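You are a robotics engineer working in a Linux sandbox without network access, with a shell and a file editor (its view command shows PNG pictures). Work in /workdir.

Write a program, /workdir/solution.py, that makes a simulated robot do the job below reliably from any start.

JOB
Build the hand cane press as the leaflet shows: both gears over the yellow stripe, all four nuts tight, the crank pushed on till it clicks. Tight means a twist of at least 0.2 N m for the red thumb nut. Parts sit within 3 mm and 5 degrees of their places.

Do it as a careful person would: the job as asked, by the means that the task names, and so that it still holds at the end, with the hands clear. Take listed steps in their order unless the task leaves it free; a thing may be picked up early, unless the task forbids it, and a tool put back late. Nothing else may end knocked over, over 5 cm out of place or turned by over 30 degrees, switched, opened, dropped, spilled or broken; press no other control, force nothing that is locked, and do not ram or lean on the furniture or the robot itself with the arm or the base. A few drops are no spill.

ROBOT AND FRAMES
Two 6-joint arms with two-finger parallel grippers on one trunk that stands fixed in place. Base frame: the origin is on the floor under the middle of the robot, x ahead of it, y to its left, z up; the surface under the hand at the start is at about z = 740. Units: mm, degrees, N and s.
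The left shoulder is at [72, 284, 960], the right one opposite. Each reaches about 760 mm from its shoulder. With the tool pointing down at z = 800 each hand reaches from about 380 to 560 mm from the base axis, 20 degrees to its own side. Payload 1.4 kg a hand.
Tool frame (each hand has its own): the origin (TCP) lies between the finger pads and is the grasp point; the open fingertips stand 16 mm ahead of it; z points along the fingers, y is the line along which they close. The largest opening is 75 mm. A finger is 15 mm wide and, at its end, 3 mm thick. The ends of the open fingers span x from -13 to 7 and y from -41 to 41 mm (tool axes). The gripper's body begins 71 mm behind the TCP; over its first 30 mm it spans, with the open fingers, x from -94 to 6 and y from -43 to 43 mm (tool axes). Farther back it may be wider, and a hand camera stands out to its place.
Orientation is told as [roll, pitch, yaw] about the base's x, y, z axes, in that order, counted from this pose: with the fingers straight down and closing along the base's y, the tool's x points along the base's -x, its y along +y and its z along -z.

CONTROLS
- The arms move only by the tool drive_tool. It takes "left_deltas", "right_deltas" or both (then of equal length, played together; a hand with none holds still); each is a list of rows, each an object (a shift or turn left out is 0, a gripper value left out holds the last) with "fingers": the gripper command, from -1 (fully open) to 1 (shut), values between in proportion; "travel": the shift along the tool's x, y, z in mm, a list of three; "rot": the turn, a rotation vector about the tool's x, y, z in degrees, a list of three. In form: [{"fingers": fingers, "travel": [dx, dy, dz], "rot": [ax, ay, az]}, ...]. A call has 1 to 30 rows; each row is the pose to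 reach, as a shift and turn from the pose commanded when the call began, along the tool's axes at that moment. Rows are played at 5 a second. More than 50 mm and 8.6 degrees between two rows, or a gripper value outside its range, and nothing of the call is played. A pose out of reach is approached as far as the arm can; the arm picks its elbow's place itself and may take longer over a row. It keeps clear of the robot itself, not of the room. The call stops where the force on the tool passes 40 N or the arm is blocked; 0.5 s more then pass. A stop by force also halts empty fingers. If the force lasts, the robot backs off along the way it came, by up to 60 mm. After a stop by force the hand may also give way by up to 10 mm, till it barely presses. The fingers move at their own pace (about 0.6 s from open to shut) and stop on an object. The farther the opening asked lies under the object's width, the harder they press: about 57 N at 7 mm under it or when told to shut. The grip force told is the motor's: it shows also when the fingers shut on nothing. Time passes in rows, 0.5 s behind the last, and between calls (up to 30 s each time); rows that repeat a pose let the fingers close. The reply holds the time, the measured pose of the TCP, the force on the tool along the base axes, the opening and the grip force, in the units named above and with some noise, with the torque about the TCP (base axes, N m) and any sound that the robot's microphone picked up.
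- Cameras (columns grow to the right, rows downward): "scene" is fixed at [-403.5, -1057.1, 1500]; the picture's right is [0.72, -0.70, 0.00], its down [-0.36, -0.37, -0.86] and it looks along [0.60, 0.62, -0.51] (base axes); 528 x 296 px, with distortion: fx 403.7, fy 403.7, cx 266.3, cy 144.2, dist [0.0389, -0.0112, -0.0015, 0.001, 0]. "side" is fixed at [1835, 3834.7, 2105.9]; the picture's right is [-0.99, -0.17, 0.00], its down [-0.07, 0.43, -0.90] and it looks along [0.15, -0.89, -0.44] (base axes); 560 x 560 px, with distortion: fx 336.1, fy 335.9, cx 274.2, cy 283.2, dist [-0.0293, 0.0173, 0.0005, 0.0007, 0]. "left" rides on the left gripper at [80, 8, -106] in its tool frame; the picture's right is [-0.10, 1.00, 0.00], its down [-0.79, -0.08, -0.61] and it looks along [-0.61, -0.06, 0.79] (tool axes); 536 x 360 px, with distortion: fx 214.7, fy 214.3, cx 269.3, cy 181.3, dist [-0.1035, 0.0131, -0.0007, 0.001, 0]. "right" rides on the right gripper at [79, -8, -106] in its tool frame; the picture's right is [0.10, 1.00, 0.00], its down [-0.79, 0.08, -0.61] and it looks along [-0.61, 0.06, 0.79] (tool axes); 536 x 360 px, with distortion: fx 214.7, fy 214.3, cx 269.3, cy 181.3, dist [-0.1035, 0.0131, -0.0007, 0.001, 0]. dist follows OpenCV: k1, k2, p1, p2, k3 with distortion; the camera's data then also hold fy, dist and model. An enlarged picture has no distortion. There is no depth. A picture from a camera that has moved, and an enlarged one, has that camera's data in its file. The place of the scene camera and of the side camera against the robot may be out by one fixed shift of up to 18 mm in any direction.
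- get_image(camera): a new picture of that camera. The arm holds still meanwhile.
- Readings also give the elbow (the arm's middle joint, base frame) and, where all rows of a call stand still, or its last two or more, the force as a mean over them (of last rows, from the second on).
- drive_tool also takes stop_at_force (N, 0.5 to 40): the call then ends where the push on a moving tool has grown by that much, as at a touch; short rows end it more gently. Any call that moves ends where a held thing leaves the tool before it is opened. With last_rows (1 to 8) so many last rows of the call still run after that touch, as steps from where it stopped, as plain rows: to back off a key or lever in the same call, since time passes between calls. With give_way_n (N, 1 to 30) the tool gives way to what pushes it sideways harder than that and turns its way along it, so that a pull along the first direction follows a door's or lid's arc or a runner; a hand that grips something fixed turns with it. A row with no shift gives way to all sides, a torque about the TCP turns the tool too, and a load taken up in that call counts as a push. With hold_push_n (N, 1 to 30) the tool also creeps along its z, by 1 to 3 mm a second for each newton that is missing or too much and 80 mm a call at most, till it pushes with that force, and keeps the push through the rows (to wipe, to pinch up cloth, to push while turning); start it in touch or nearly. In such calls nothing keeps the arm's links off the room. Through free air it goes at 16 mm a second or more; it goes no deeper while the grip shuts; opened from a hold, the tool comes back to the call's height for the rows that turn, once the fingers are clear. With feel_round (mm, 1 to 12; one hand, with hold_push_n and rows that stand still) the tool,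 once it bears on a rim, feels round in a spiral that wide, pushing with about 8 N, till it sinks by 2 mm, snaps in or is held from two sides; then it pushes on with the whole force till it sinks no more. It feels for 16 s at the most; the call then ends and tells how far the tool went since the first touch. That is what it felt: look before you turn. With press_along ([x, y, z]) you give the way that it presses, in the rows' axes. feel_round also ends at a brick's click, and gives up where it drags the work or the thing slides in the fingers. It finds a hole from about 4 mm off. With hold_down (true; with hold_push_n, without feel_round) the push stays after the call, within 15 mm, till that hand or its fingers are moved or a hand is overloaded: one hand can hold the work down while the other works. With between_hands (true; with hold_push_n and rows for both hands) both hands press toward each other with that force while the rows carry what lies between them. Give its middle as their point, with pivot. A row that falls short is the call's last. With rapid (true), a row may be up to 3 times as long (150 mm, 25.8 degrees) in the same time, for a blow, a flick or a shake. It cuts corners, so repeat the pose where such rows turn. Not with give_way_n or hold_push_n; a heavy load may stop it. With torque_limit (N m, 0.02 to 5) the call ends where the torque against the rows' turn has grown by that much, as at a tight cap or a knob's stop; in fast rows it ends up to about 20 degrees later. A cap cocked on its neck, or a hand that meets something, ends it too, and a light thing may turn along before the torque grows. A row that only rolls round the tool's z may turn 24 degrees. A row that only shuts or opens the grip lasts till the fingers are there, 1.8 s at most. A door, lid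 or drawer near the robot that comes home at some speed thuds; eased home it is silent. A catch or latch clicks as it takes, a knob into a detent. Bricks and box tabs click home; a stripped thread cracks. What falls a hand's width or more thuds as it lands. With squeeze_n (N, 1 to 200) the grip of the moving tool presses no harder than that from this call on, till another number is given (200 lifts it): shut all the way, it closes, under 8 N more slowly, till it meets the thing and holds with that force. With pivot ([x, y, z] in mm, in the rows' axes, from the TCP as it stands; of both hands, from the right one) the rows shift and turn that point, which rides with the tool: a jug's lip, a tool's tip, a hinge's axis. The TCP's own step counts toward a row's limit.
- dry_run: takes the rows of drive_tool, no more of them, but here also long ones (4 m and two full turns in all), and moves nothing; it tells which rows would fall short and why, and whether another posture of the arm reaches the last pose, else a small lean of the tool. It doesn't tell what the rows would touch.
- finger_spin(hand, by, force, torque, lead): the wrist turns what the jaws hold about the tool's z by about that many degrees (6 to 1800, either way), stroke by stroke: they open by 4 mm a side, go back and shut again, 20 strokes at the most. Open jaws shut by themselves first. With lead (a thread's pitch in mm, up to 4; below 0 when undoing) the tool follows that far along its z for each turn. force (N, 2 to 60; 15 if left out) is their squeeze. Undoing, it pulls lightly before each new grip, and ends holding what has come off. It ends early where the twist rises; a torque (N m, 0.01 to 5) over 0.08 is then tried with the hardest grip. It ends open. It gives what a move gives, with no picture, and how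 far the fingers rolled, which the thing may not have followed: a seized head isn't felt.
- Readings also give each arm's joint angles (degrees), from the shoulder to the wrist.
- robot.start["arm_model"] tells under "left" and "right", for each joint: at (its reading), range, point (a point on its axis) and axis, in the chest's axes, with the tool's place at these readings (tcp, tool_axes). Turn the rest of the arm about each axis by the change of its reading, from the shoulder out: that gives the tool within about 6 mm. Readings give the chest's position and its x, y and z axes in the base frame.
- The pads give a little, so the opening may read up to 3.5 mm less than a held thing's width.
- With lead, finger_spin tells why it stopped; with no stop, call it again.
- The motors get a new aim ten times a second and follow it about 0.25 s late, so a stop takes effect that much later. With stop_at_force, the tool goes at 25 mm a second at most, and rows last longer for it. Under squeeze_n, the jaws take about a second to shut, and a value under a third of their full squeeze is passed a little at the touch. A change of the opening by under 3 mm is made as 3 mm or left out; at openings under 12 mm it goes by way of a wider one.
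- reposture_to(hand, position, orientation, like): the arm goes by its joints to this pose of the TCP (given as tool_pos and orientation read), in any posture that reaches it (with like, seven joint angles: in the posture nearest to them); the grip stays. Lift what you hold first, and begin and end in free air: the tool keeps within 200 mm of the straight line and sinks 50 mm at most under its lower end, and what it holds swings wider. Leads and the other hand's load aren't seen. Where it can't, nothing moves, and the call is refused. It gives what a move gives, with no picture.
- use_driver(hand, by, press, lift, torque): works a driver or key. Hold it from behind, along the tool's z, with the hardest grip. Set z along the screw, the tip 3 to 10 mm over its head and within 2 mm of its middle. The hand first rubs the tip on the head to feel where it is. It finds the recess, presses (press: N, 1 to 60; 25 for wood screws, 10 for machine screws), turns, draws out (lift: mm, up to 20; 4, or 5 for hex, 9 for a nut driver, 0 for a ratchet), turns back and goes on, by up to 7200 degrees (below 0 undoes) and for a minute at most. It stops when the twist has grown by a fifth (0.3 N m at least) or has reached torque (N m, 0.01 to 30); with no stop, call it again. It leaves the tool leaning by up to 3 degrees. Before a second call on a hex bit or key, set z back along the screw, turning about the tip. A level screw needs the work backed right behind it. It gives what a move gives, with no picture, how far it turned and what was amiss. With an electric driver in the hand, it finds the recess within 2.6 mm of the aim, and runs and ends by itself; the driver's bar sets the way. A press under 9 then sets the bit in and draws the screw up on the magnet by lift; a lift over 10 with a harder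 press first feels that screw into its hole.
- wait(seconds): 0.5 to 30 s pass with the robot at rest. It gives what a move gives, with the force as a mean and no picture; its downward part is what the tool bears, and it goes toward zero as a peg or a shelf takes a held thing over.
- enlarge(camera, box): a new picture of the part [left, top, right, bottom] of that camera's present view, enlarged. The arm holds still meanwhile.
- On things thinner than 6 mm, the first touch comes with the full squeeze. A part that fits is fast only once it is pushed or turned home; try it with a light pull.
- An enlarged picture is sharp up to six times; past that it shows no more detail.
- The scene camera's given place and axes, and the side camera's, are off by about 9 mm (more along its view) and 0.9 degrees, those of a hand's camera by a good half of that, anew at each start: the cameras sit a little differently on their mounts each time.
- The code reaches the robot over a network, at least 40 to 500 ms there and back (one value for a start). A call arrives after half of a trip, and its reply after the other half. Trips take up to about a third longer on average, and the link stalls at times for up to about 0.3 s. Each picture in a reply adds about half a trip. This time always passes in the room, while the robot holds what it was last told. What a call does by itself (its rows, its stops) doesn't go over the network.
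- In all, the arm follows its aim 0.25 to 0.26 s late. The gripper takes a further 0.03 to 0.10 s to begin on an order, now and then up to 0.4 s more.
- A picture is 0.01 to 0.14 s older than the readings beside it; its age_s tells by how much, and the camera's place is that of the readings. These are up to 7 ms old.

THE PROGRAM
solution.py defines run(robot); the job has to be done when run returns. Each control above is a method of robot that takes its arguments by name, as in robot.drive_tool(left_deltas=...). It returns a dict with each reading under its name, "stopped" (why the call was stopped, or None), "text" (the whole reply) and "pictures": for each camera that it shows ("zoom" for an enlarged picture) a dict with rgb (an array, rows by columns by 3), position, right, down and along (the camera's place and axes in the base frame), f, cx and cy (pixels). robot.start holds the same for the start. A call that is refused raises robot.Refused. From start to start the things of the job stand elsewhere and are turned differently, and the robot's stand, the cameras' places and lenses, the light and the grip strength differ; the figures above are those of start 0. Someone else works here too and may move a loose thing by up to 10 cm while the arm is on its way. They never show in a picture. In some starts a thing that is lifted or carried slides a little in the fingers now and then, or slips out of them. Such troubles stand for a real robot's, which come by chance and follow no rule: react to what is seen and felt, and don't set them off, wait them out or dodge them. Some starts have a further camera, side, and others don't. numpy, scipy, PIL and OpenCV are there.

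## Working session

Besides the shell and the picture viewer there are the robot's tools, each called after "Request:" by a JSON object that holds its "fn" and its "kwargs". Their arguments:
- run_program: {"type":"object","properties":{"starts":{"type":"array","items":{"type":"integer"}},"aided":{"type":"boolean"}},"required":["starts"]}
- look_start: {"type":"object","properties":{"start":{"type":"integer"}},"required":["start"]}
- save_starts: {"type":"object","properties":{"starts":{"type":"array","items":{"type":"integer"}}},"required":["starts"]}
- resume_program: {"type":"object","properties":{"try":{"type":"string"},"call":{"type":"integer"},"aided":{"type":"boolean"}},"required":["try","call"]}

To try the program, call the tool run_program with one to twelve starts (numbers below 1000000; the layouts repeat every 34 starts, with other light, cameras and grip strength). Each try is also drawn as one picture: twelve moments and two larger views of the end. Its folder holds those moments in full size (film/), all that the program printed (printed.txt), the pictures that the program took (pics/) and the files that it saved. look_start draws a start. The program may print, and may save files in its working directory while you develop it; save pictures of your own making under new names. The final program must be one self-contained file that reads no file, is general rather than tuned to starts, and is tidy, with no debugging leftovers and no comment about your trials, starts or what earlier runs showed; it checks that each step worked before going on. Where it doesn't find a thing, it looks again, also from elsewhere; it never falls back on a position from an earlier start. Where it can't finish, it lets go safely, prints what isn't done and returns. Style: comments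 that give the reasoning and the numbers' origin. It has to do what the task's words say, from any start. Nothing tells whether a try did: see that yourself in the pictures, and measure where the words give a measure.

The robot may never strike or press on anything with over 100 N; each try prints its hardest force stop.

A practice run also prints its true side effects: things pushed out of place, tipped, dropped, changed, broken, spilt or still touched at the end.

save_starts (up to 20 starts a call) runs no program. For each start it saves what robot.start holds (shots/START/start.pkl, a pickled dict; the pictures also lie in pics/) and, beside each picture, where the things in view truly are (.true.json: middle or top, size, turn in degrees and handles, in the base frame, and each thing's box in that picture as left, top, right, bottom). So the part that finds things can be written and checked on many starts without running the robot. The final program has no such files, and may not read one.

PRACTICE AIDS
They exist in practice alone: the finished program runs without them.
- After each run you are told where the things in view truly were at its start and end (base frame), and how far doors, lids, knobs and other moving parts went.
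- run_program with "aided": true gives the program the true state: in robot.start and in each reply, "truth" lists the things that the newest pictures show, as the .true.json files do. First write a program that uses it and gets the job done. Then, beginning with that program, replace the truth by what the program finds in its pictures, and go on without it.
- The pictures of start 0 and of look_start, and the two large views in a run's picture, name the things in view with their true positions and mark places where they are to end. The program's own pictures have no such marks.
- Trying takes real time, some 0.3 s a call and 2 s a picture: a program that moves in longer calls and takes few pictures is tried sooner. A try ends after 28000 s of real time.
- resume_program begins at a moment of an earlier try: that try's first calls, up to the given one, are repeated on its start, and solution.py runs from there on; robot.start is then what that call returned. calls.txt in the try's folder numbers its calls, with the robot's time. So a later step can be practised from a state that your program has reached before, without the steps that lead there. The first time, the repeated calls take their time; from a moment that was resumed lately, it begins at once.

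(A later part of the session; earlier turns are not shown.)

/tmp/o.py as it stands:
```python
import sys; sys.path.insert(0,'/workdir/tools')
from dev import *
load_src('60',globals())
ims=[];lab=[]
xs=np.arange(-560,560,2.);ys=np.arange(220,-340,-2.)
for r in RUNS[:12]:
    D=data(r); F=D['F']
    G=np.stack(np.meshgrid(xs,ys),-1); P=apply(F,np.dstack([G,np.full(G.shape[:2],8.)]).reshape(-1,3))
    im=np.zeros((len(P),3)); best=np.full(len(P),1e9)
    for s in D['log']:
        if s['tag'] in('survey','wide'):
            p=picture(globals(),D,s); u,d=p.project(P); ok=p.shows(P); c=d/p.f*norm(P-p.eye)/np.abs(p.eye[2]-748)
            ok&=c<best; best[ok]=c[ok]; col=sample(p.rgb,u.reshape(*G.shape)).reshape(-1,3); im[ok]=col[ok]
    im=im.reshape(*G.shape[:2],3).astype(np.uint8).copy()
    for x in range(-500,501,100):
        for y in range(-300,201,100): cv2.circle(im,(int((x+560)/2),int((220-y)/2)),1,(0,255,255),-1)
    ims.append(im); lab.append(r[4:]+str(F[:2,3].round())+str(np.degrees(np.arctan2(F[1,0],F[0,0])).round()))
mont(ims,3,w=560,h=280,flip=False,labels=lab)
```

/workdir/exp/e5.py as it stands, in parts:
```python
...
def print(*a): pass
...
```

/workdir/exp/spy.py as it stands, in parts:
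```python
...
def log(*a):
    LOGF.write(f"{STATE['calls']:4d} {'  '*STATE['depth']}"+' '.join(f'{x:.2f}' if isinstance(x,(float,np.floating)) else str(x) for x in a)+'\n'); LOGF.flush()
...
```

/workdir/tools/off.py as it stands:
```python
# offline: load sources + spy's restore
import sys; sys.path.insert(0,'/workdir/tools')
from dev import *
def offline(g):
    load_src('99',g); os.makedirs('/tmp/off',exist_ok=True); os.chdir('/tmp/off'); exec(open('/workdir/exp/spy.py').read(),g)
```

```bash
cd /workdir && cat exp/spy.py; cat tools/ed.py; cat /tmp/t5.py; cat tools/pk.py
```

```text
# ---- development wrapper: logs, overlays, checkpoints ----
import pickle,time,os,functools,traceback,builtins
np.set_printoptions(precision=1,suppress=True,linewidth=200)
LOGF=open('log.txt','w'); os.makedirs('ov',exist_ok=True); os.makedirs('ck',exist_ok=True)
STATE=dict(calls=0,depth=0,pic=None,t=0.)
def log(*a):
    LOGF.write(f"{STATE['calls']:4d} {'  '*STATE['depth']}"+' '.join(f'{x:.2f}' if isinstance(x,(float,np.floating)) else str(x) for x in a)+'\n'); LOGF.flush()
SHAPES={k.name:k.shape for k in [*SOUGHT,LONG]}; SHAPES.update(frame=FRAME,cradles=CRADLES,f0=FINGER_SHAPES[0],f1=FINGER_SHAPES[1],body=BODY_SHAPE)
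NAMED={**{'S'+n:s for n,s in SHAPES.items()},**{'K'+k.name:k for k in [*SOUGHT,LONG]}}
class Spy:
    def __init__(s,r): s.r=r; s.start=r.start
    def __getattr__(s,n):
        f=getattr(s.r,n)
        if n=='Refused': return f
        def g(**k):
            r=f(**k); STATE['calls']+=1; STATE['t']=r.get('time',STATE['t']); STATE['reply']=r
            if r.get('truth'): STATE['truth']=r['truth']
            if STATE['t']>globals().get('LIMIT',1e9): raise KeyboardInterrupt('time')
            t=r['text']; extra=[l for l in t.split('\n') if l.strip() and not l.startswith(('left_','right_','time','chest')) and 'joints allow' not in l and not l.startswith(('stops so far','hardest press','head pan'))]
            if n!='enlarge' and (r['stopped'] or extra): log('!!',n,r['stopped'],' | '.join(extra)[:400])
            return r
        return g
def flush_pic():
    p=STATE['pic']
    if p is None: return
    im=(255*np.clip(p.rgb/255,0,1)**0.8).astype(np.uint8); im=cv2.resize(im,None,fx=2,fy=2,interpolation=cv2.INTER_CUBIC)
    for (S,_),(T,scr) in p.fits.items():
        k,_=S.seen_edges(apply(inv(T),p.eye)); X=apply(T,S.points[k]); X=X[p.shows(X,scr)]
        for a,b in (p.project(X)[0]*2+.5).round().astype(int): cv2.circle(im,(int(a),int(b)),1,(255,0,255) if S is FRAME else (0,255,255),-1)
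    cv2.imwrite(f'ov/{p.n:04d}.jpg',im[::-1,::-1,::-1],[1,88]); STATE['pic']=None
_look,_fit,_like=Hand.look,fit,likeness
def look_(s,*a,**k):
    flush_pic(); p=_look(s,*a,**k); p.n=STATE['calls']; p.fits={}; STATE['pic']=p
    d=dict(STATE['reply']['pictures']['zoom']); d['rgb']=cv2.imencode('.png',d['rgb'])[1]
    pickle.dump(dict(pic=d,camera=p.camera,tool=s.tool,opening=s.opening,gains=s.gains.copy(),side=s.side,held=s.held if s.part else None,kind=s.part.kind.name if s.part else None,
        press=JOB[0].world.press if JOB and JOB[0].world else None,where=STATE.get('where')),open(f'ov/{p.n:04d}.pkl','wb'))
    return p
Hand.look=look_
def fit(picture,shape,T,stiffness,reaches,colour=None,screens=(),belief=None,most=400):
    r=_fit(picture,shape,T,stiffness,reaches,colour,screens,belief,most)
    if not STATE.get('quiet') and hasattr(picture,'fits'):
        picture.fits[(shape,tuple(np.round(T[:3,3]/40)))]=(r[0],screens)
        log('fit',[n for n,s in SHAPES.items() if s is shape],r[1],r[2].count,gap(T,r[0]))
    return r
def likeness(picture,kind,T,screens=()):
    r=_like(picture,kind,T,screens)
    if not STATE.get('quiet'): log('likeness',kind.name,*r)
    return r
_best=best_fit
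def best_fit(picture,kind,starts,stiffness,mm,screens=()):
    q=STATE.get('quiet'); STATE['quiet']=True
    try: r=_best(picture,kind,starts,stiffness,mm,screens)
    finally: STATE['quiet']=q
    if not q and hasattr(picture,'fits'):
        key=(kind.shape,tuple(np.round(r[2][:3,3]/40)))
        picture.scores=getattr(picture,'scores',{})
        if r[0]>picture.scores.get(key,-1): picture.scores[key]=r[0]; picture.fits[key]=(r[2],screens)
        log('best',kind.name,r[0],r[1],gap(starts[0],r[2]))
    return r
def _mishap(s,*a):
    Exception.__init__(s,*a); log('MISHAP',*a)
Mishap.__init__=_mishap
def quiet(name):
    f=globals()[name]
    def g(*a,**k):
        q=STATE.get('quiet'); STATE['quiet']=True
        try: r=f(*a,**k)
        finally: STATE['quiet']=q
        if not q and name=='recognise':
            log('recognise',a[1].name,r[0])
            if r[1] is not None: a[0].fits[(a[1].shape,'r')]=(r[1],())
        if name=='find_parts':
            for p in r:
                log('found',p.kind.name,p.middle,'up',p.pose[2,:3])
                for pic in a[0]: pic.fits[(p.kind.shape,id(p))]=(p.pose,())
            for pic in a[0]: STATE['pic']=pic; flush_pic()
        return r
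    globals()[name]=g
for n in ('recognise','find_parts','seek_frame'): quiet(n)
def brief(x):
    if isinstance(x,Hand): return x.name
    if isinstance(x,Part): return f'{x.kind.name}@{x.middle}'
    if isinstance(x,Place): return f'{x.kind.name}>{x.pose[:3,3]}'
    if isinstance(x,np.ndarray): return f'T{x[:3,3]}' if x.shape==(4,4) else str(x) if x.size<8 else '.'
    if isinstance(x,(tuple,list)) and len(x)<5: return '('+','.join(brief(y) for y in x)+')'
    if isinstance(x,(float,np.floating)): return f'{x:.2f}'
    return str(x) if isinstance(x,(int,bool,str,np.integer,np.bool_,type(None))) else '.'
def trace(cls,name):
    f=getattr(cls,name)
    def g(s,*a,**k):
        log(name,*[brief(x) for x in a]); STATE['depth']+=1; w=STATE.get('where'); STATE['where']=name
        try: r=f(s,*a,**k)
        finally: STATE['depth']-=1; STATE['where']=w
        log(name,'->',brief(r)); return r
    setattr(cls,name,g)
def aimed(name):
    f=getattr(Hand,name)
    def g(s,T,*a,**k):
        r=f(s,T,*a,**k); log(s.name,name,T[:3,3],'miss',gap(T,s.tool),'F',s.reading('contact_force'),'open',s.opening); return r
    setattr(Hand,name,g)
for n in ('glide','settle'): aimed(n)
aimed('rattle')
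_grip=Hand.grip
def grip_(s,o,*a,**k):
    T=s.tool; _grip(s,o,*a,**k); log(s.name,'grip',o,'->',s.opening,s.reading('finger_force'),'moved',gap(T,s.tool))
Hand.grip=grip_
_both=drive_both
def drive_both(hands,aims,*a,**k):
    r=_both(hands,aims,*a,**k); log('both',*[f"{h.tool[:3,3]} lag{gap(forward(h.side,q[-1]),h.tool)} F{h.reading('contact_force')}" for h,q in zip(hands,aims)]); return r
_arch=Bench.arch
def arch_(s,h,q,*a):
    r=_arch(s,h,q,*a); log(h.name,'arch',q,'miss',gap(forward(h.side,q),h.tool),'dq',(h.q-q).round(2).tolist()); return r
Bench.arch=arch_
for c in (Bench,Handler,Builder):
    for n,f in list(vars(c).items()):
        if callable(f) and not isinstance(f,staticmethod) and n not in('__init__','arch','travel','viewpoint','sight_frame','balance','relocate','attempt','end_costs','fit_frame','build','left_to_do','check_way'): trace(c,n)
def held_log(name):
    f=getattr(Builder,name)
    def g(s,hand,*a,**k):
        r=None
        try: r=f(s,hand,*a,**k); return r
        finally:
            if hand.part:
                press=r if isinstance(r,np.ndarray) else a[1] if name=='push_on' else None
                if press is not None:
                    T=inv(press)@hand.tool@hand.held; log('HELD',name,T[:3,3],rotvec(T[:3,:3]),'F',hand.reading('contact_force'))
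    setattr(Builder,name,g)
for n in ('insert','push_on','line_up'): held_log(n)
def truth():
    T=STATE.get('truth') or []; f=[t for t in T if 'frame' in t['name']]
    if not f: return log('TRUTH none')
    F=pose((*f[0]['centre'][:2],740),rot('z',f[0]['yaw'])); W=JOB[0].world.press
    if F[:3,0]@W[:3,0]<0: F=F@turn('z',180)
    out=[]
    for t in T:
        c=apply(inv(F),t['centre'])
        if abs(c[0])<150 and abs(c[1])<90 and t is not f[0]: out.append(f"{t['name'].split()[0][:5]}{c.round().astype(int).tolist()}y{(t['yaw']-f[0]['yaw']+90)%180-90:.0f}t{t['tilt']}".replace(' ',''))
    log('TRUTH',f[0]['centre'][:2],f[0]['yaw'],' '.join(out))
JOB=[]; TRACE=[]
_take=Hand.take
def take_(s,reply,command):
    _take(s,reply,command); TRACE.append(dict(j=s.reading('joint angles'),pos=s.reading('tool_pos'),call=STATE['calls'],side=s.side,q=s.read_q,aim=joints(s.side,s.command),F=s.reading('contact_force'),M=s.reading('ft_torque'),part=s.part.kind.name if s.part else None,where=STATE.get('where'),tag=STATE.get('tag'),true=s.q,bias=s.bias.copy(),held=s.held))
Hand.take=take_
class P(pickle.Pickler):
    def persistent_id(s,o):
        if isinstance(o,Spy): return 'robot'
        if isinstance(o,(Shape,Kind)):
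            for n,v in NAMED.items():
                if v is o: return n
        if isinstance(o,type) and o.__name__ in('Hand','Part','World','Ground','Place','Builder'): return 'C'+o.__name__
def checkpoint(job,tag,**extra):
    flush_pic(); P(open(f'ck/{tag}.pkl','wb')).dump((STATE['calls'],job,extra)); log('CHECKPOINT',tag,'call',STATE['calls'],'t',STATE['t'],'cpu',time.process_time(),'rss',__import__('resource').getrusage(0).ru_maxrss//1000,time.strftime('%H:%M:%S'))
def restore(robot,path):
    class U(pickle.Unpickler):
        def persistent_load(s,n): return robot if n=='robot' else globals()[n[1:]] if n[0]=='C' else NAMED[n]
    STATE['calls'],job,extra=U(open(path,'rb')).load()
    fresh=leaflet()
    for a,b in zip(fresh,job.steps):
        for x,y in zip(a,b): x.part=y.part; x.done=getattr(y,'done',y.part is not None)
    for h in job.hands.values():
        for k,v in dict(bias=np.zeros(6),weight=0.,push=np.zeros(3),retreat=[],clicked=False).items(): h.__dict__.setdefault(k,v)
        h.__dict__.pop('droop',None)
    for p in job.world.parts: p.__dict__.setdefault('rise',0.)
    job.hands[1].mate,job.hands[-1].mate=job.hands[-1],job.hands[1]; job.world.hands=job.hands; job.world.__dict__.setdefault('missed',[]); job.__dict__.setdefault('doubts',[]); job.steps=fresh; job.__dict__.setdefault('frame_moved',False); JOB[:]=[job]
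    return job
_play=Hand.play
def play_(s,aims,*a,**k):
    r=_play(s,aims,*a,**k)
    if STATE.get('where') in('screw_down','tighten'): log('play',len(aims),k,r,'M',s.reading('ft_torque').round(2).tolist(),'F',s.reading('contact_force'),'lag',gap(s.tool,forward(s.side,aims[-1])))
    return r
Hand.play=play_
def guarded(f):
    def run(robot):
        try: f(Spy(robot))
        except (Exception,KeyboardInterrupt): log(traceback.format_exc()); builtins.print(traceback.format_exc()[-600:])
        flush_pic(); pickle.dump(TRACE,open('trace.pkl','wb'))
    return run
def path(p): return '/workdir/'+p if '/' in p else '/workdir/src/'+p
def sub(p,a,b):
    p=path(p); s=open(p).read(); assert a in s,(p,a); open(p,'w').write(s.replace(a,b))
def between(p,a,b,new):
    p=path(p); s=open(p).read(); i=s.index(a); j=s.index(b,i) if b else len(s); open(p,'w').write(s[:i]+new+s[j:])
import sys; sys.path.insert(0,'/workdir/tools')
from off import *
offline(globals())
for d in sorted(glob.glob('/workdir/runs/029_start*')):
    L=open(d+'/log.txt').read().split('\n'); cur=None
    for k,l in enumerate(L):
        w=l.split()
        if len(w)>3 and w[1]=='take' and w[2]!='->': cur=dict(kind=w[2],n=[],sn=0,ins=False,c=w[0])
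        if not cur: continue
        if len(w)>2 and w[1]=='check_hold' and w[2]!='->': cur['n'].append(int(w[0])+1)
        if len(w)>3 and w[1]=='insert' and w[2]!='->': cur['ins']=True
        if 'advance -> False' in l:
            cur['sn']+=1; cur.setdefault('first',len(cur['n']))
        if ('insert ->' in l or 'MISHAP' in l) and cur['ins']:
            if cur['kind'] in sys.argv[1:]:
                S=[pickle.load(open(f'{d}/ov/{n:04d}.pkl','rb')) for n in cur['n']]; H=[s['held'] for s in S]
                look=unit((inv(H[0])@inv(S[0]['tool'])@S[0]['camera'])[:3,3])
                print(d[-2:],cur['c'],cur['kind'],'snags',cur['sn'],'look',look.round(1),'z',H[0][2,:3].round(1),'swing',[int(round(gap(H[0],h)[4])) for h in H[1:14]],'first snag after',cur.get('first'))
            cur=None
import sys; sys.path.insert(0,'/workdir/tools')
from dev import *
load_src('99',globals())
K={k.name:k for k in [*SOUGHT,LONG]}
def pk(f):
    s=pickle.load(open(f,'rb')); d=dict(s['pic']); d['rgb']=cv2.imdecode(d['rgb'],1)
    half=s['opening']/2; tool=s['tool']
    s['picture']=Picture(d,s['camera'],[(FINGER_SHAPES[0], tool @ shift(y=half), 1), (FINGER_SHAPES[1], tool @ shift(y=-half), 1),(BODY_SHAPE, tool, 3.0)],s['gains'])
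    return s
def num(f): return int(f[-8:-4])
def start(f): return int(f.split('start')[1].split('/')[0])
```

```bash
cd /workdir && sed -n '1,/def place_costs/p' src/85_plan.py; grep -h '!!' runs/029_start*/log.txt | grep -v 'None' | sed 's/^ *[0-9]* *//' | cut -c1-90 | sort | uniq -c | sort -rn | head -20
```

```text
# ----------------------------------------------------------------------------
# Planning: which hand takes a part how, and where it is put down on the way
# ----------------------------------------------------------------------------
HOVER = 60.0      # above a grip, the fingertips then clear the tallest loose part
CRADLES = Shape(mirrored([box((56, 68), (-18, 18), (-32, 0))], 'x'), pitch=10)
# Turns of the tool about the middle of the pads that lower one finger, with or without drawing back by 3 mm.
SKEWS = [shift(z=7 - back) @ turn('x', a) @ shift(z=-7) for a in (12, -12, 24, -24) for back in (0, 3)]


def strain(room):
    """The cost of a posture with so many degrees left to the joints' limits."""
    return np.where(room > 4, (np.maximum(14 - room, 0) / 5) ** 2, np.inf)


def tightness(clearance):
    return np.where(clearance > 0, 4 * (1 - clearance / AMPLE) ** 2, np.inf)


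def lifted(tools, mm):
    """Tool poses raised by so many mm, in the plane of the pads so that they slide off what they held."""
    out = np.array(tools)
    y = out[..., :3, 1]
    out[..., :3, 3] += mm * unit(UP - y[..., 2:] * y)
    return out


class World:
    """What is known to lie where."""

    def __init__(self, hands):
        self.hands, self.press, self.ground, self.parts, self.fixtures = hands, None, None, [], []
        self.missed = []      # (side, tool pose) of the grips that came to nothing

    def solids(self, *without, press=None):
        press = self.press if press is None else press
        return ([(FRAME, press)] + self.fixtures +
                [(p.kind.shape, press @ p.pose if p.fitted else p.pose) for p in self.parts if p not in without])

    def screens(self, part, press=None):
        """What may hide a part from a camera."""
        return [(shape, T, 1.0) for shape, T in self.solids(part, press=press) if shape is not CRADLES]

    def hovering(self, kind, T):
        """How far a part at pose T would be above its rest on the table, a board or cradles."""
        if np.all(np.abs(apply(inv(self.press) @ T, kind.shape.middle)[:2]) < FRAME.probes[-1, :2]):
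            return 0.0      # it lies in the press, at whatever height it shows
        corners = apply(T, kind.shape.corners)
        return (corners[:, 2] - self.ground.height(corners)).min() - CRADLE * (kind in ROLLERS)

    def clearance(self, side, tools, openings, solids, load=None, spare=0.0):
        """Of the hand and forearm at each tool pose, and of the points (tool axes) of what it holds.

        It is reckoned up to AMPLE + spare.
        """
        q = joints(side, tools)
        reach, height = wrist_point(q)
        wrist = shoulder(side) + rot('z', q[:, 0])[..., 0] * (reach[:, None] + 20) + UP * height[:, None]
        knuckle = tools[:, :3, 3] - HAND * tools[:, :3, 2] - TCP_OFF_AXIS * tools[:, :3, 0]
        points, margins = [hand_points(tools, openings), np.stack([wrist, knuckle], 1)], [HAND_SAMPLES[:, 3], [48, 48]]
        if load is not None:
            points.append(load @ tools[:, :3, :3].transpose(0, 2, 1) + tools[:, None, :3, 3])
            margins.append(np.full(len(load), 3))
        points, margins = np.concatenate(points, 1).astype(np.float32), np.concatenate(margins)
        out = room(points, margins + spare, solids) + spare
        rows, columns = np.nonzero(points[..., 2] - margins < TABLE_Z + BOARD + AMPLE + spare)
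        low = points[rows, columns]
        # A fingertip that brushes the table does no harm, so less room is wanted there.
        np.minimum.at(out, rows, 3 * (low[:, 2] - margins[columns] - self.ground.height(low)))
        # The robot's trunk ends about 175 mm ahead of its axis and 925 mm up.
        out = np.minimum(out, (np.maximum(points[..., 0] - 175, points[..., 2] - 925) - margins).min(1))
        # The leaflet leans back by about a third of its height.
        some = points[:, ::7]
        return np.minimum(out, (25 + 0.35 * (some[..., 2] - TABLE_Z) - self.ground.beyond(some)).min(1))

    def reach_costs(self, side, tools, level=TABLE_Z):
        """The cost of each of these tool poses above a bare top at that level."""
        cost = np.full(tools.shape[:-2], np.inf)
        down = (tools[..., 2, 2] < -0.15) & (np.abs(tools[..., 2, 1]) < 0.9) & ((tools[..., 2, :] @ HAND_CORNERS.T).min(-1) > level)
        tools, slack = tools[down], self.hands[side].slack
        cost[down] = strain(np.minimum(slack(tools), slack(lifted(tools, HOVER)))) + (1 + tools[:, 2, 2]) ** 2 * 4
        return cost

    def table_costs(self, side, widths, tools, solids, wanted=True):
        """As reach_costs for the wanted ones of some grips, with the solids and the table in the way."""
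        cost = np.where(np.reshape(wanted, (-1, 1)), self.reach_costs(side, tools), np.inf)
        for mm in (0, 25, HOVER):
            i, j = np.nonzero(cost < np.inf)
            if len(i):
                tight = tightness(self.clearance(side, lifted(tools[i, j], mm), np.minimum(widths[i] + 2 * PLAY, WIDEST), solids))
                cost[i, j] += tight if mm == 0 else 0.2 * tight
        for tool in [T for other, T in self.missed if other == side]:
            cost += 8 * ((norm(tools[..., :3, 3] - tool[:3, 3]) < 30) & ((tools[..., :3, :3] * tool[:3, :3]).sum((-1, -2)) > 2.7))
        return cost

    def pick_costs(self, side, part, later=None, without=None):
        """The cost of each grip on a part where it lies, the tool's poses for them, and the part's span between the fingers.

        later: what each grip will cost afterward. Unless a good one fits square, the fingers may
        also close askew; the part then rights itself between the pads.
        """
        kind, wanted = part.kind, True if later is None else later < np.inf
        tools = part.pose @ kind.grips
        options = [(self.table_costs(side, kind.widths, tools, self.solids(part, without), wanted), tools, kind.widths)]
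        if later is None or (options[0][0].min(1) + later).min() > later.min() + 12:
            skewed = [(tools @ skew, kind.widths, norm(gap(np.eye(4), skew))) for skew in SKEWS]
            for a in (15, -15, 30, -30, 45, -45)[:6 if kind in PLATES else 0 if kind in ROLLERS else 2]:
                swung = turn('z', a) @ tools
                swung[..., :3, 3] += (tools - swung)[..., :3, :] @ (0, 0, 7, 1)
                skewed.append((swung, (kind.widths + 15 * np.sin(np.radians(abs(a)))) / np.cos(np.radians(a)), abs(a)))
            wanted = wanted & (options[0][0].min(1) == np.inf)
            options += [(self.table_costs(side, spans, other, self.solids(without), wanted) + 6 + degrees / 3, other, spans)
                        for other, spans, degrees in skewed]
        costs, tools, spans = [np.array(column) for column in zip(*options)]
        k, (i, j) = costs.argmin(0), np.indices(costs.shape[1:])
        return costs[k, i, j], tools[k, i, j], spans[k, i]

    def place_costs(self, side, place, press, hand=None):
     45 !! drive_tool stopped in row 4 (left hand): the torque grew by the amount asked; the comma
     42 !! drive_tool stopped in row 9 (left hand): the held thing left the tool; the commanded po
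     15 !! drive_tool stopped in row 6 (left hand): the held thing left the tool; the commanded po
      9 !! drive_tool stopped in row 7 (left hand): the torque grew by the amount asked; the comma
      7 !! drive_tool stopped in row 6 (left hand): the torque grew by the amount asked; the comma
      5 !! drive_tool stopped in row 11 (left hand): the torque grew by the amount asked; the comm
      4 !! drive_tool stopped in row 8 (left hand): the torque grew by the amount asked; the comma
      4 !! drive_tool stopped in row 4 (right hand): the torque grew by the amount asked; the comm
      3 !! drive_tool stopped in row 7 (right hand): the torque grew by the amount asked; the comm
      3 !! drive_tool stopped in row 5 (left hand): the held thing left the tool; the commanded po
      3 !! drive_tool stopped in row 3 (left hand): the torque grew by the amount asked; the comma
      3 !! drive_tool stopped in row 3 (left hand): the force on the tool passed its limit at 40 N
      3 !! drive_tool stopped in row 10 (left hand): the torque grew by the amount asked; the comm
      3 !! drive_tool stopped in row 10 (left hand): the held thing left the tool; the commanded p
      2 !! drive_tool stopped in row 8 (right hand): the torque grew by the amount asked; the comm
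      2 !! drive_tool stopped in row 8 (left hand): the held thing left the tool; the commanded po
      2 !! drive_tool stopped in row 6 (right hand): the torque grew by the amount asked; the comm
      2 !! drive_tool stopped in row 5 (right hand): the torque grew by the amount asked; the comm
      2 !! drive_tool stopped in row 5 (right hand): the held thing left the tool; the commanded p
      2 !! drive_tool stopped in row 5 (left hand): the torque grew by the amount asked; the comma
```

```bash
cd /workdir && cat exp/r1.py exp/o.py tools/build.sh; cat /tmp/t3.py | head -40; cat tools/placestat.py
```

```text
@guarded
def run(robot):
    job=Builder(robot); JOB[:]=[job]
    job.get_bearings(); job.survey(); checkpoint(job,'survey')
    job.attempt(job.draw_near,job.end_costs); checkpoint(job,'near')
    failed=set()
    for n in ORDER:
        step=job.steps[n]
        for m in range(step[0].kind.count):
            if failed & {2,3,4,5} and n in (3,4,5,6,10) or 7 in failed and n==8: continue
            try: job.attempt(job.fit_one,step)
            except Unfinished as e: log('UNFINISHED',e); failed.add(n)
            truth(); checkpoint(job,f's{n}_{m}')
    job.stand_clear()
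    job.view_frame(job.hands[-1],60,45,0); truth()
    job.view_frame(job.hands[1],20,50,0); truth()
    print('failed',failed,'doubts',job.doubts)
ORDER=range(11)
LIMIT=2900
#!/bin/bash
# usage: build.sh UPTO extra.py
cd /workdir; : > solution.py
for f in src/*.py; do n=$(basename $f); [[ ${n:0:2} > $1 ]] || cat $f >> solution.py; done
shift; for f in "$@"; do cat $f >> solution.py; done
python3 -m py_compile solution.py
import sys; sys.path.insert(0,'/workdir/tools')
from off import *
offline(globals())
import re
for d in sorted(glob.glob('/workdir/runs/02[6-9]_start*')):
    L=open(d+'/log.txt').read().split('\n'); TR=pickle.load(open(d+'/trace.pkl','rb')); on=False; o=[]
    for k,l in enumerate(L):
        w=l.split()
        if len(w)>3 and w[1]=='take' and w[2]=='->' and w[3]!='None': g=eval(w[3])
        if len(w)>3 and w[1]=='insert' and w[3].startswith('strainer'): on=True; G=STRAINER.grips[g]; o=[d[-7:],w[2][0],f'w{STRAINER.widths[g[0]]:.0f} z{G[:3,2].round(1)} x{G[:3,0].round(1)}']
        if not on: continue
        if 'HELD line_up' in l: lu=l.split('line_up')[1].split(']')[0]+']'
        if 'HELD insert' in l: o+=['lu',lu,'ins',l.split('insert')[1].split(']')[0]+']']
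        if len(w)>2 and w[1]=='bed' and w[2]!='->': c0=int(w[0])
        if 'let_go ->' in l:
            t=[x for x in TR if c0<=x['call']<=int(w[0])]; P=[forward(x['side'],x['true']) for x in t]
            W=pickle.load(open(sorted(f for f in glob.glob(d+'/ov/*.pkl') if int(f[-8:-4])<c0)[-1],'rb'))['press']
            o+=['bed',str((W[:3,:3].T@(P[-1][:3,3]-P[0][:3,3])).round(1))]
        if 'best strainer' in l and 'bed' in o and 'chk' not in o: o+=['chk',l.split('[')[1][:16]]
        if 'TRUTH' in l:
            m=re.search(r'pulp\[[^\]]*\]',l); o.append(m and m.group(0)); print(re.sub(' +',' ',' '.join(map(str,o)))); on=False
import sys,glob,re,numpy as np
f=lambda s:[float(x) for x in re.findall(r'-?\d+\.?\d*',s)]
for name,key in (('pan','juice'),('strainer','pulp')):
  for d in sorted(sum([glob.glob(f'/workdir/runs/{r}_*') for r in sys.argv[1:]],[])):
    L=open(d+'/log.txt').read().split('\n'); out=None; on=False
    for l in L:
        w=l.split()
        if len(w)<3: continue
        if w[1]=='insert' and w[2]!='->': cur=w[3].split('>')[0]
        if w[1]=='HELD' and w[2]=='insert' and cur==name: held=f(l.split('insert')[1])[:6]
        if w[1]=='check_place' and w[2]!='->': on=w[3].startswith(name); out=[] if on else out
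        if on and w[1]=='best':
            v=f(l.split(name)[1]); out.append(f'[{v[0]:.2f} {v[1]:.2f}: {-v[3]:.1f},{v[2]:.1f},{v[4]:.1f} yaw{v[7]:.1f}]')
        if w[1]=='check_place' and w[2]=='->': on=False
    t=[re.search(key+r'\[(.*?)\]',l).group(1) for l in L if 'TRUTH' in l and key+'[' in l]
    if out is not None and t: print(name,d.split('start')[1],'truth',t[0],t[-1],'held',held[:3],*out[:3])
```

```bash
cd /workdir && python3 - <<'E'
import glob,re,collections
C=collections.Counter()
for d in sorted(glob.glob('runs/029_start*')):
    stack=[]
    for l in open(d+'/log.txt'):
        w=l.split()
        if len(w)<2: continue
        if w[1] in('line_up','advance','insert','take','bed','screw_down','put_down','push_on','check_place') :
            if len(w)>2 and w[2]=='->':
                if w[1] in stack:
                    while stack.pop()!=w[1]: pass
            else: stack.append(w[1])
        if w[1]=='MISHAP': stack=[]
        if w[1]=='!!' and 'torque grew' not in l:
            why=re.sub(r'row \d+|\d+','',l.split('!!')[1])[:90].strip()
            C[(stack[-1] if stack else '-',why)]+=1
for k,v in sorted(C.items()): print(v,k)
E
python3 /tmp/t3.py | tail -22
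```

```text
2 ('-', 'drive_tool None heard: thud')
2 ('-', 'drive_tool None right hand out of reach, approached as far as the arm can:  (: the arm wo')
6 ('advance', 'drive_tool None the left forearm leant on something, up to  N')
2 ('insert', 'drive_tool stopped in  (left hand): the held thing left the tool; the commanded pose is n')
1 ('insert', 'drive_tool stopped in  (right hand): the held thing left the tool; the commanded pose is')
1 ('line_up', 'drive_tool None the left forearm leant on something, up to  N')
6 ('line_up', 'drive_tool stopped in  (left hand): the force on the tool passed its limit at  N (the rea')
9 ('push_on', 'drive_tool None heard: snap')
65 ('screw_down', 'drive_tool stopped in  (left hand): the held thing left the tool; the commanded pose is n')
3 ('take', 'drive_tool stopped in  (left hand): the held thing left the tool; the commanded pose is n')
1 ('take', 'drive_tool stopped in  (right hand): the held thing left the tool; the commanded pose is')
start11 l w40 z[ 0. 0.2 -1. ] x[-0. -1. -0.2] lu [ 0.3 -0. 32.1] ins [ 0.2 -0.2 28. ] bed [ 1.5 -1.2 0.9] chk -2. -0.3 -1.9 - pulp[1,-3,29]
start13 l w40 z[ 0. 0.3 -0.9] x[-0. -0.9 -0.3] lu [-0.8 0.2 33.4] ins [ 0.5 -0.1 30.2] bed [-2.3 -0.7 -1.3] chk -1.2 2.8 -1.3 - pulp[-3,-2,29]
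start14 l w40 z[ 0. 0.5 -0.9] x[-0. -0.9 -0.5] lu [ 0.4 0.5 32.9] ins [-0.3 0.1 29.8] bed [ 0.3 -0.9 -0.2] chk -1.5 0.5 -1. pulp[-1,-2,29]
start15 l w40 z[ 0. 0.5 -0.9] x[-0. -0.9 -0.5] lu [-0.5 -0.4 32.5] ins [ 0.5 2.3 31.4] bed [-4.1 -7. -3.8] chk -1.3 0.5 0.9 - pulp[-5,-8,25]
start16 l w40 z[ 0. 0.2 -1. ] x[-0. -1. -0.2] lu [-0.8 -0.4 33.3] ins [ 1.7 1.2 30.3] bed [-2.6 -2.3 -1.7] chk -0.4 1.5 -1.2 - pulp[-1,-1,29]
start18 l w40 z[ 0. 0.3 -0.9] x[-0. -0.9 -0.3] lu [-0.5 0.6 33.1] ins [ 0.5 0.8 30.4] bed [-1. -0.9 -1. ] chk 1.5 0.6 -0.5 - pulp[-1,-2,29]
start19 l w40 z[ 0. 0.3 -0.9] x[-0. -0.9 -0.3] lu [ 0.8 -0.8 33.6] ins [-0.2 1.3 30.3] bed [-0.3 -2.6 -1.4] chk -2. 0.8 -1.9 pulp[0,-3,29]
_start6 l w40 z[ 0. 0.2 -1. ] x[-0. -1. -0.2] lu [ 0.2 1. 33.5] ins [ 0.9 0.7 29.6] bed [-1.7 -1.3 -0.1] chk -1.2 2.4 -1.4 pulp[-2,-2,29]
_start7 l w40 z[ 0. 0.3 -0.9] x[-0. -0.9 -0.3] lu [ 0.1 0.8 32.4] ins [-0.3 1.2 29.4] bed [ 0.4 -1. -0.1] chk -0.8 1. -1.1 pulp[0,-1,29]
_start8 l w40 z[ 0. 0.3 -0.9] x[-0. -0.9 -0.3] lu [-0.1 0.2 32. ] ins [-0.2 0.1 28.9] bed [ 0.1 -0.9 -0.1] chk -1.8 0.6 -1.2 - pulp[-1,-2,29]
start35 l w40 z[ 0. 0.3 -0.9] x[-0. -0.9 -0.3] lu [ 0.2 0.1 32.7] ins [ 0.1 0.2 30. ] bed [-0.4 -0.6 -1.3] chk -2. 0.3 -1.3 pulp[0,-2,29]
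start36 l w40 z[ 0. 0.2 -1. ] x[-0. -1. -0.2] lu [ 0.2 -0.7 32.5] ins [ 0. 1.1 29.2] bed [ 0.9 -0.6 -0.4] chk -1.5 -0.3 -1.5 - pulp[1,-2,29]
start37 l w40 z[ 0. 0.2 -1. ] x[-0. -1. -0.2] lu [ 0.9 -1.6 33.1] ins [ 0.4 1.3 30.5] bed [ 0.1 -2.5 -2.8] chk -2.3 -0.9 -1.3 - pulp[2,-3,29]
start38 l w40 z[ 0. 0.3 -0.9] x[-0. -0.9 -0.3] lu [ 0. 0. 33.6] ins [-0.3 0. 30.9] bed [-0.6 -0.3 -2.1] chk -0.8 2. -1.1 pulp[-1,-1,29]
start39 l w40 z[ 0. 0.3 -0.9] x[-0. -0.9 -0.3] lu [ 2. 2.3 35.6] ins [ 1.4 0.3 29.6] bed [-1.2 -0.8 -0.7] chk -2.1 -0.8 -1. - pulp[1,-2,29]
start43 l w40 z[ 0. 0.3 -0.9] x[-0. -0.9 -0.3] lu [ 0.1 -0.3 32.4] ins [ 0.3 0.5 30.1] bed [-0.5 -0.8 -1. ] chk -1.4 1.6 -1. pulp[-2,-2,29]
start44 l w40 z[ 0. 0.3 -0.9] x[-0. -0.9 -0.3] lu [ 0.1 -0.4 32.1] ins [ 0.9 1.4 30.1] bed [-0.3 0.3 0.4] chk 1.4 0.3 -1.7 - pulp[0,1,29]
start46 l w40 z[ 0. 0.5 -0.9] x[-0. -0.9 -0.5] lu [-0.2 0.5 33. ] ins [ 1.1 1.7 31.3] bed [-0.7 -0.4 -1.9] chk -0.7 -0.4 -1.2 - pulp[1,-1,29]
start51 l w40 z[ 0. 0.5 -0.9] x[-0. -0.9 -0.5] lu [ 0.2 0.1 32.6] ins [-0.8 -0.2 28.9] bed [-0.1 0. 0.4] chk -0.7 1.8 -0.8 pulp[-2,-1,29]
start55 l w40 z[ 0. 0.2 -1. ] x[-0. -1. -0.2] lu [-0.6 -0. 32.1] ins [-0.2 0.4 29.6] bed [-0.2 -0.6 0.4] chk -1.1 1.1 -1.6 - pulp[-1,-2,29]
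```

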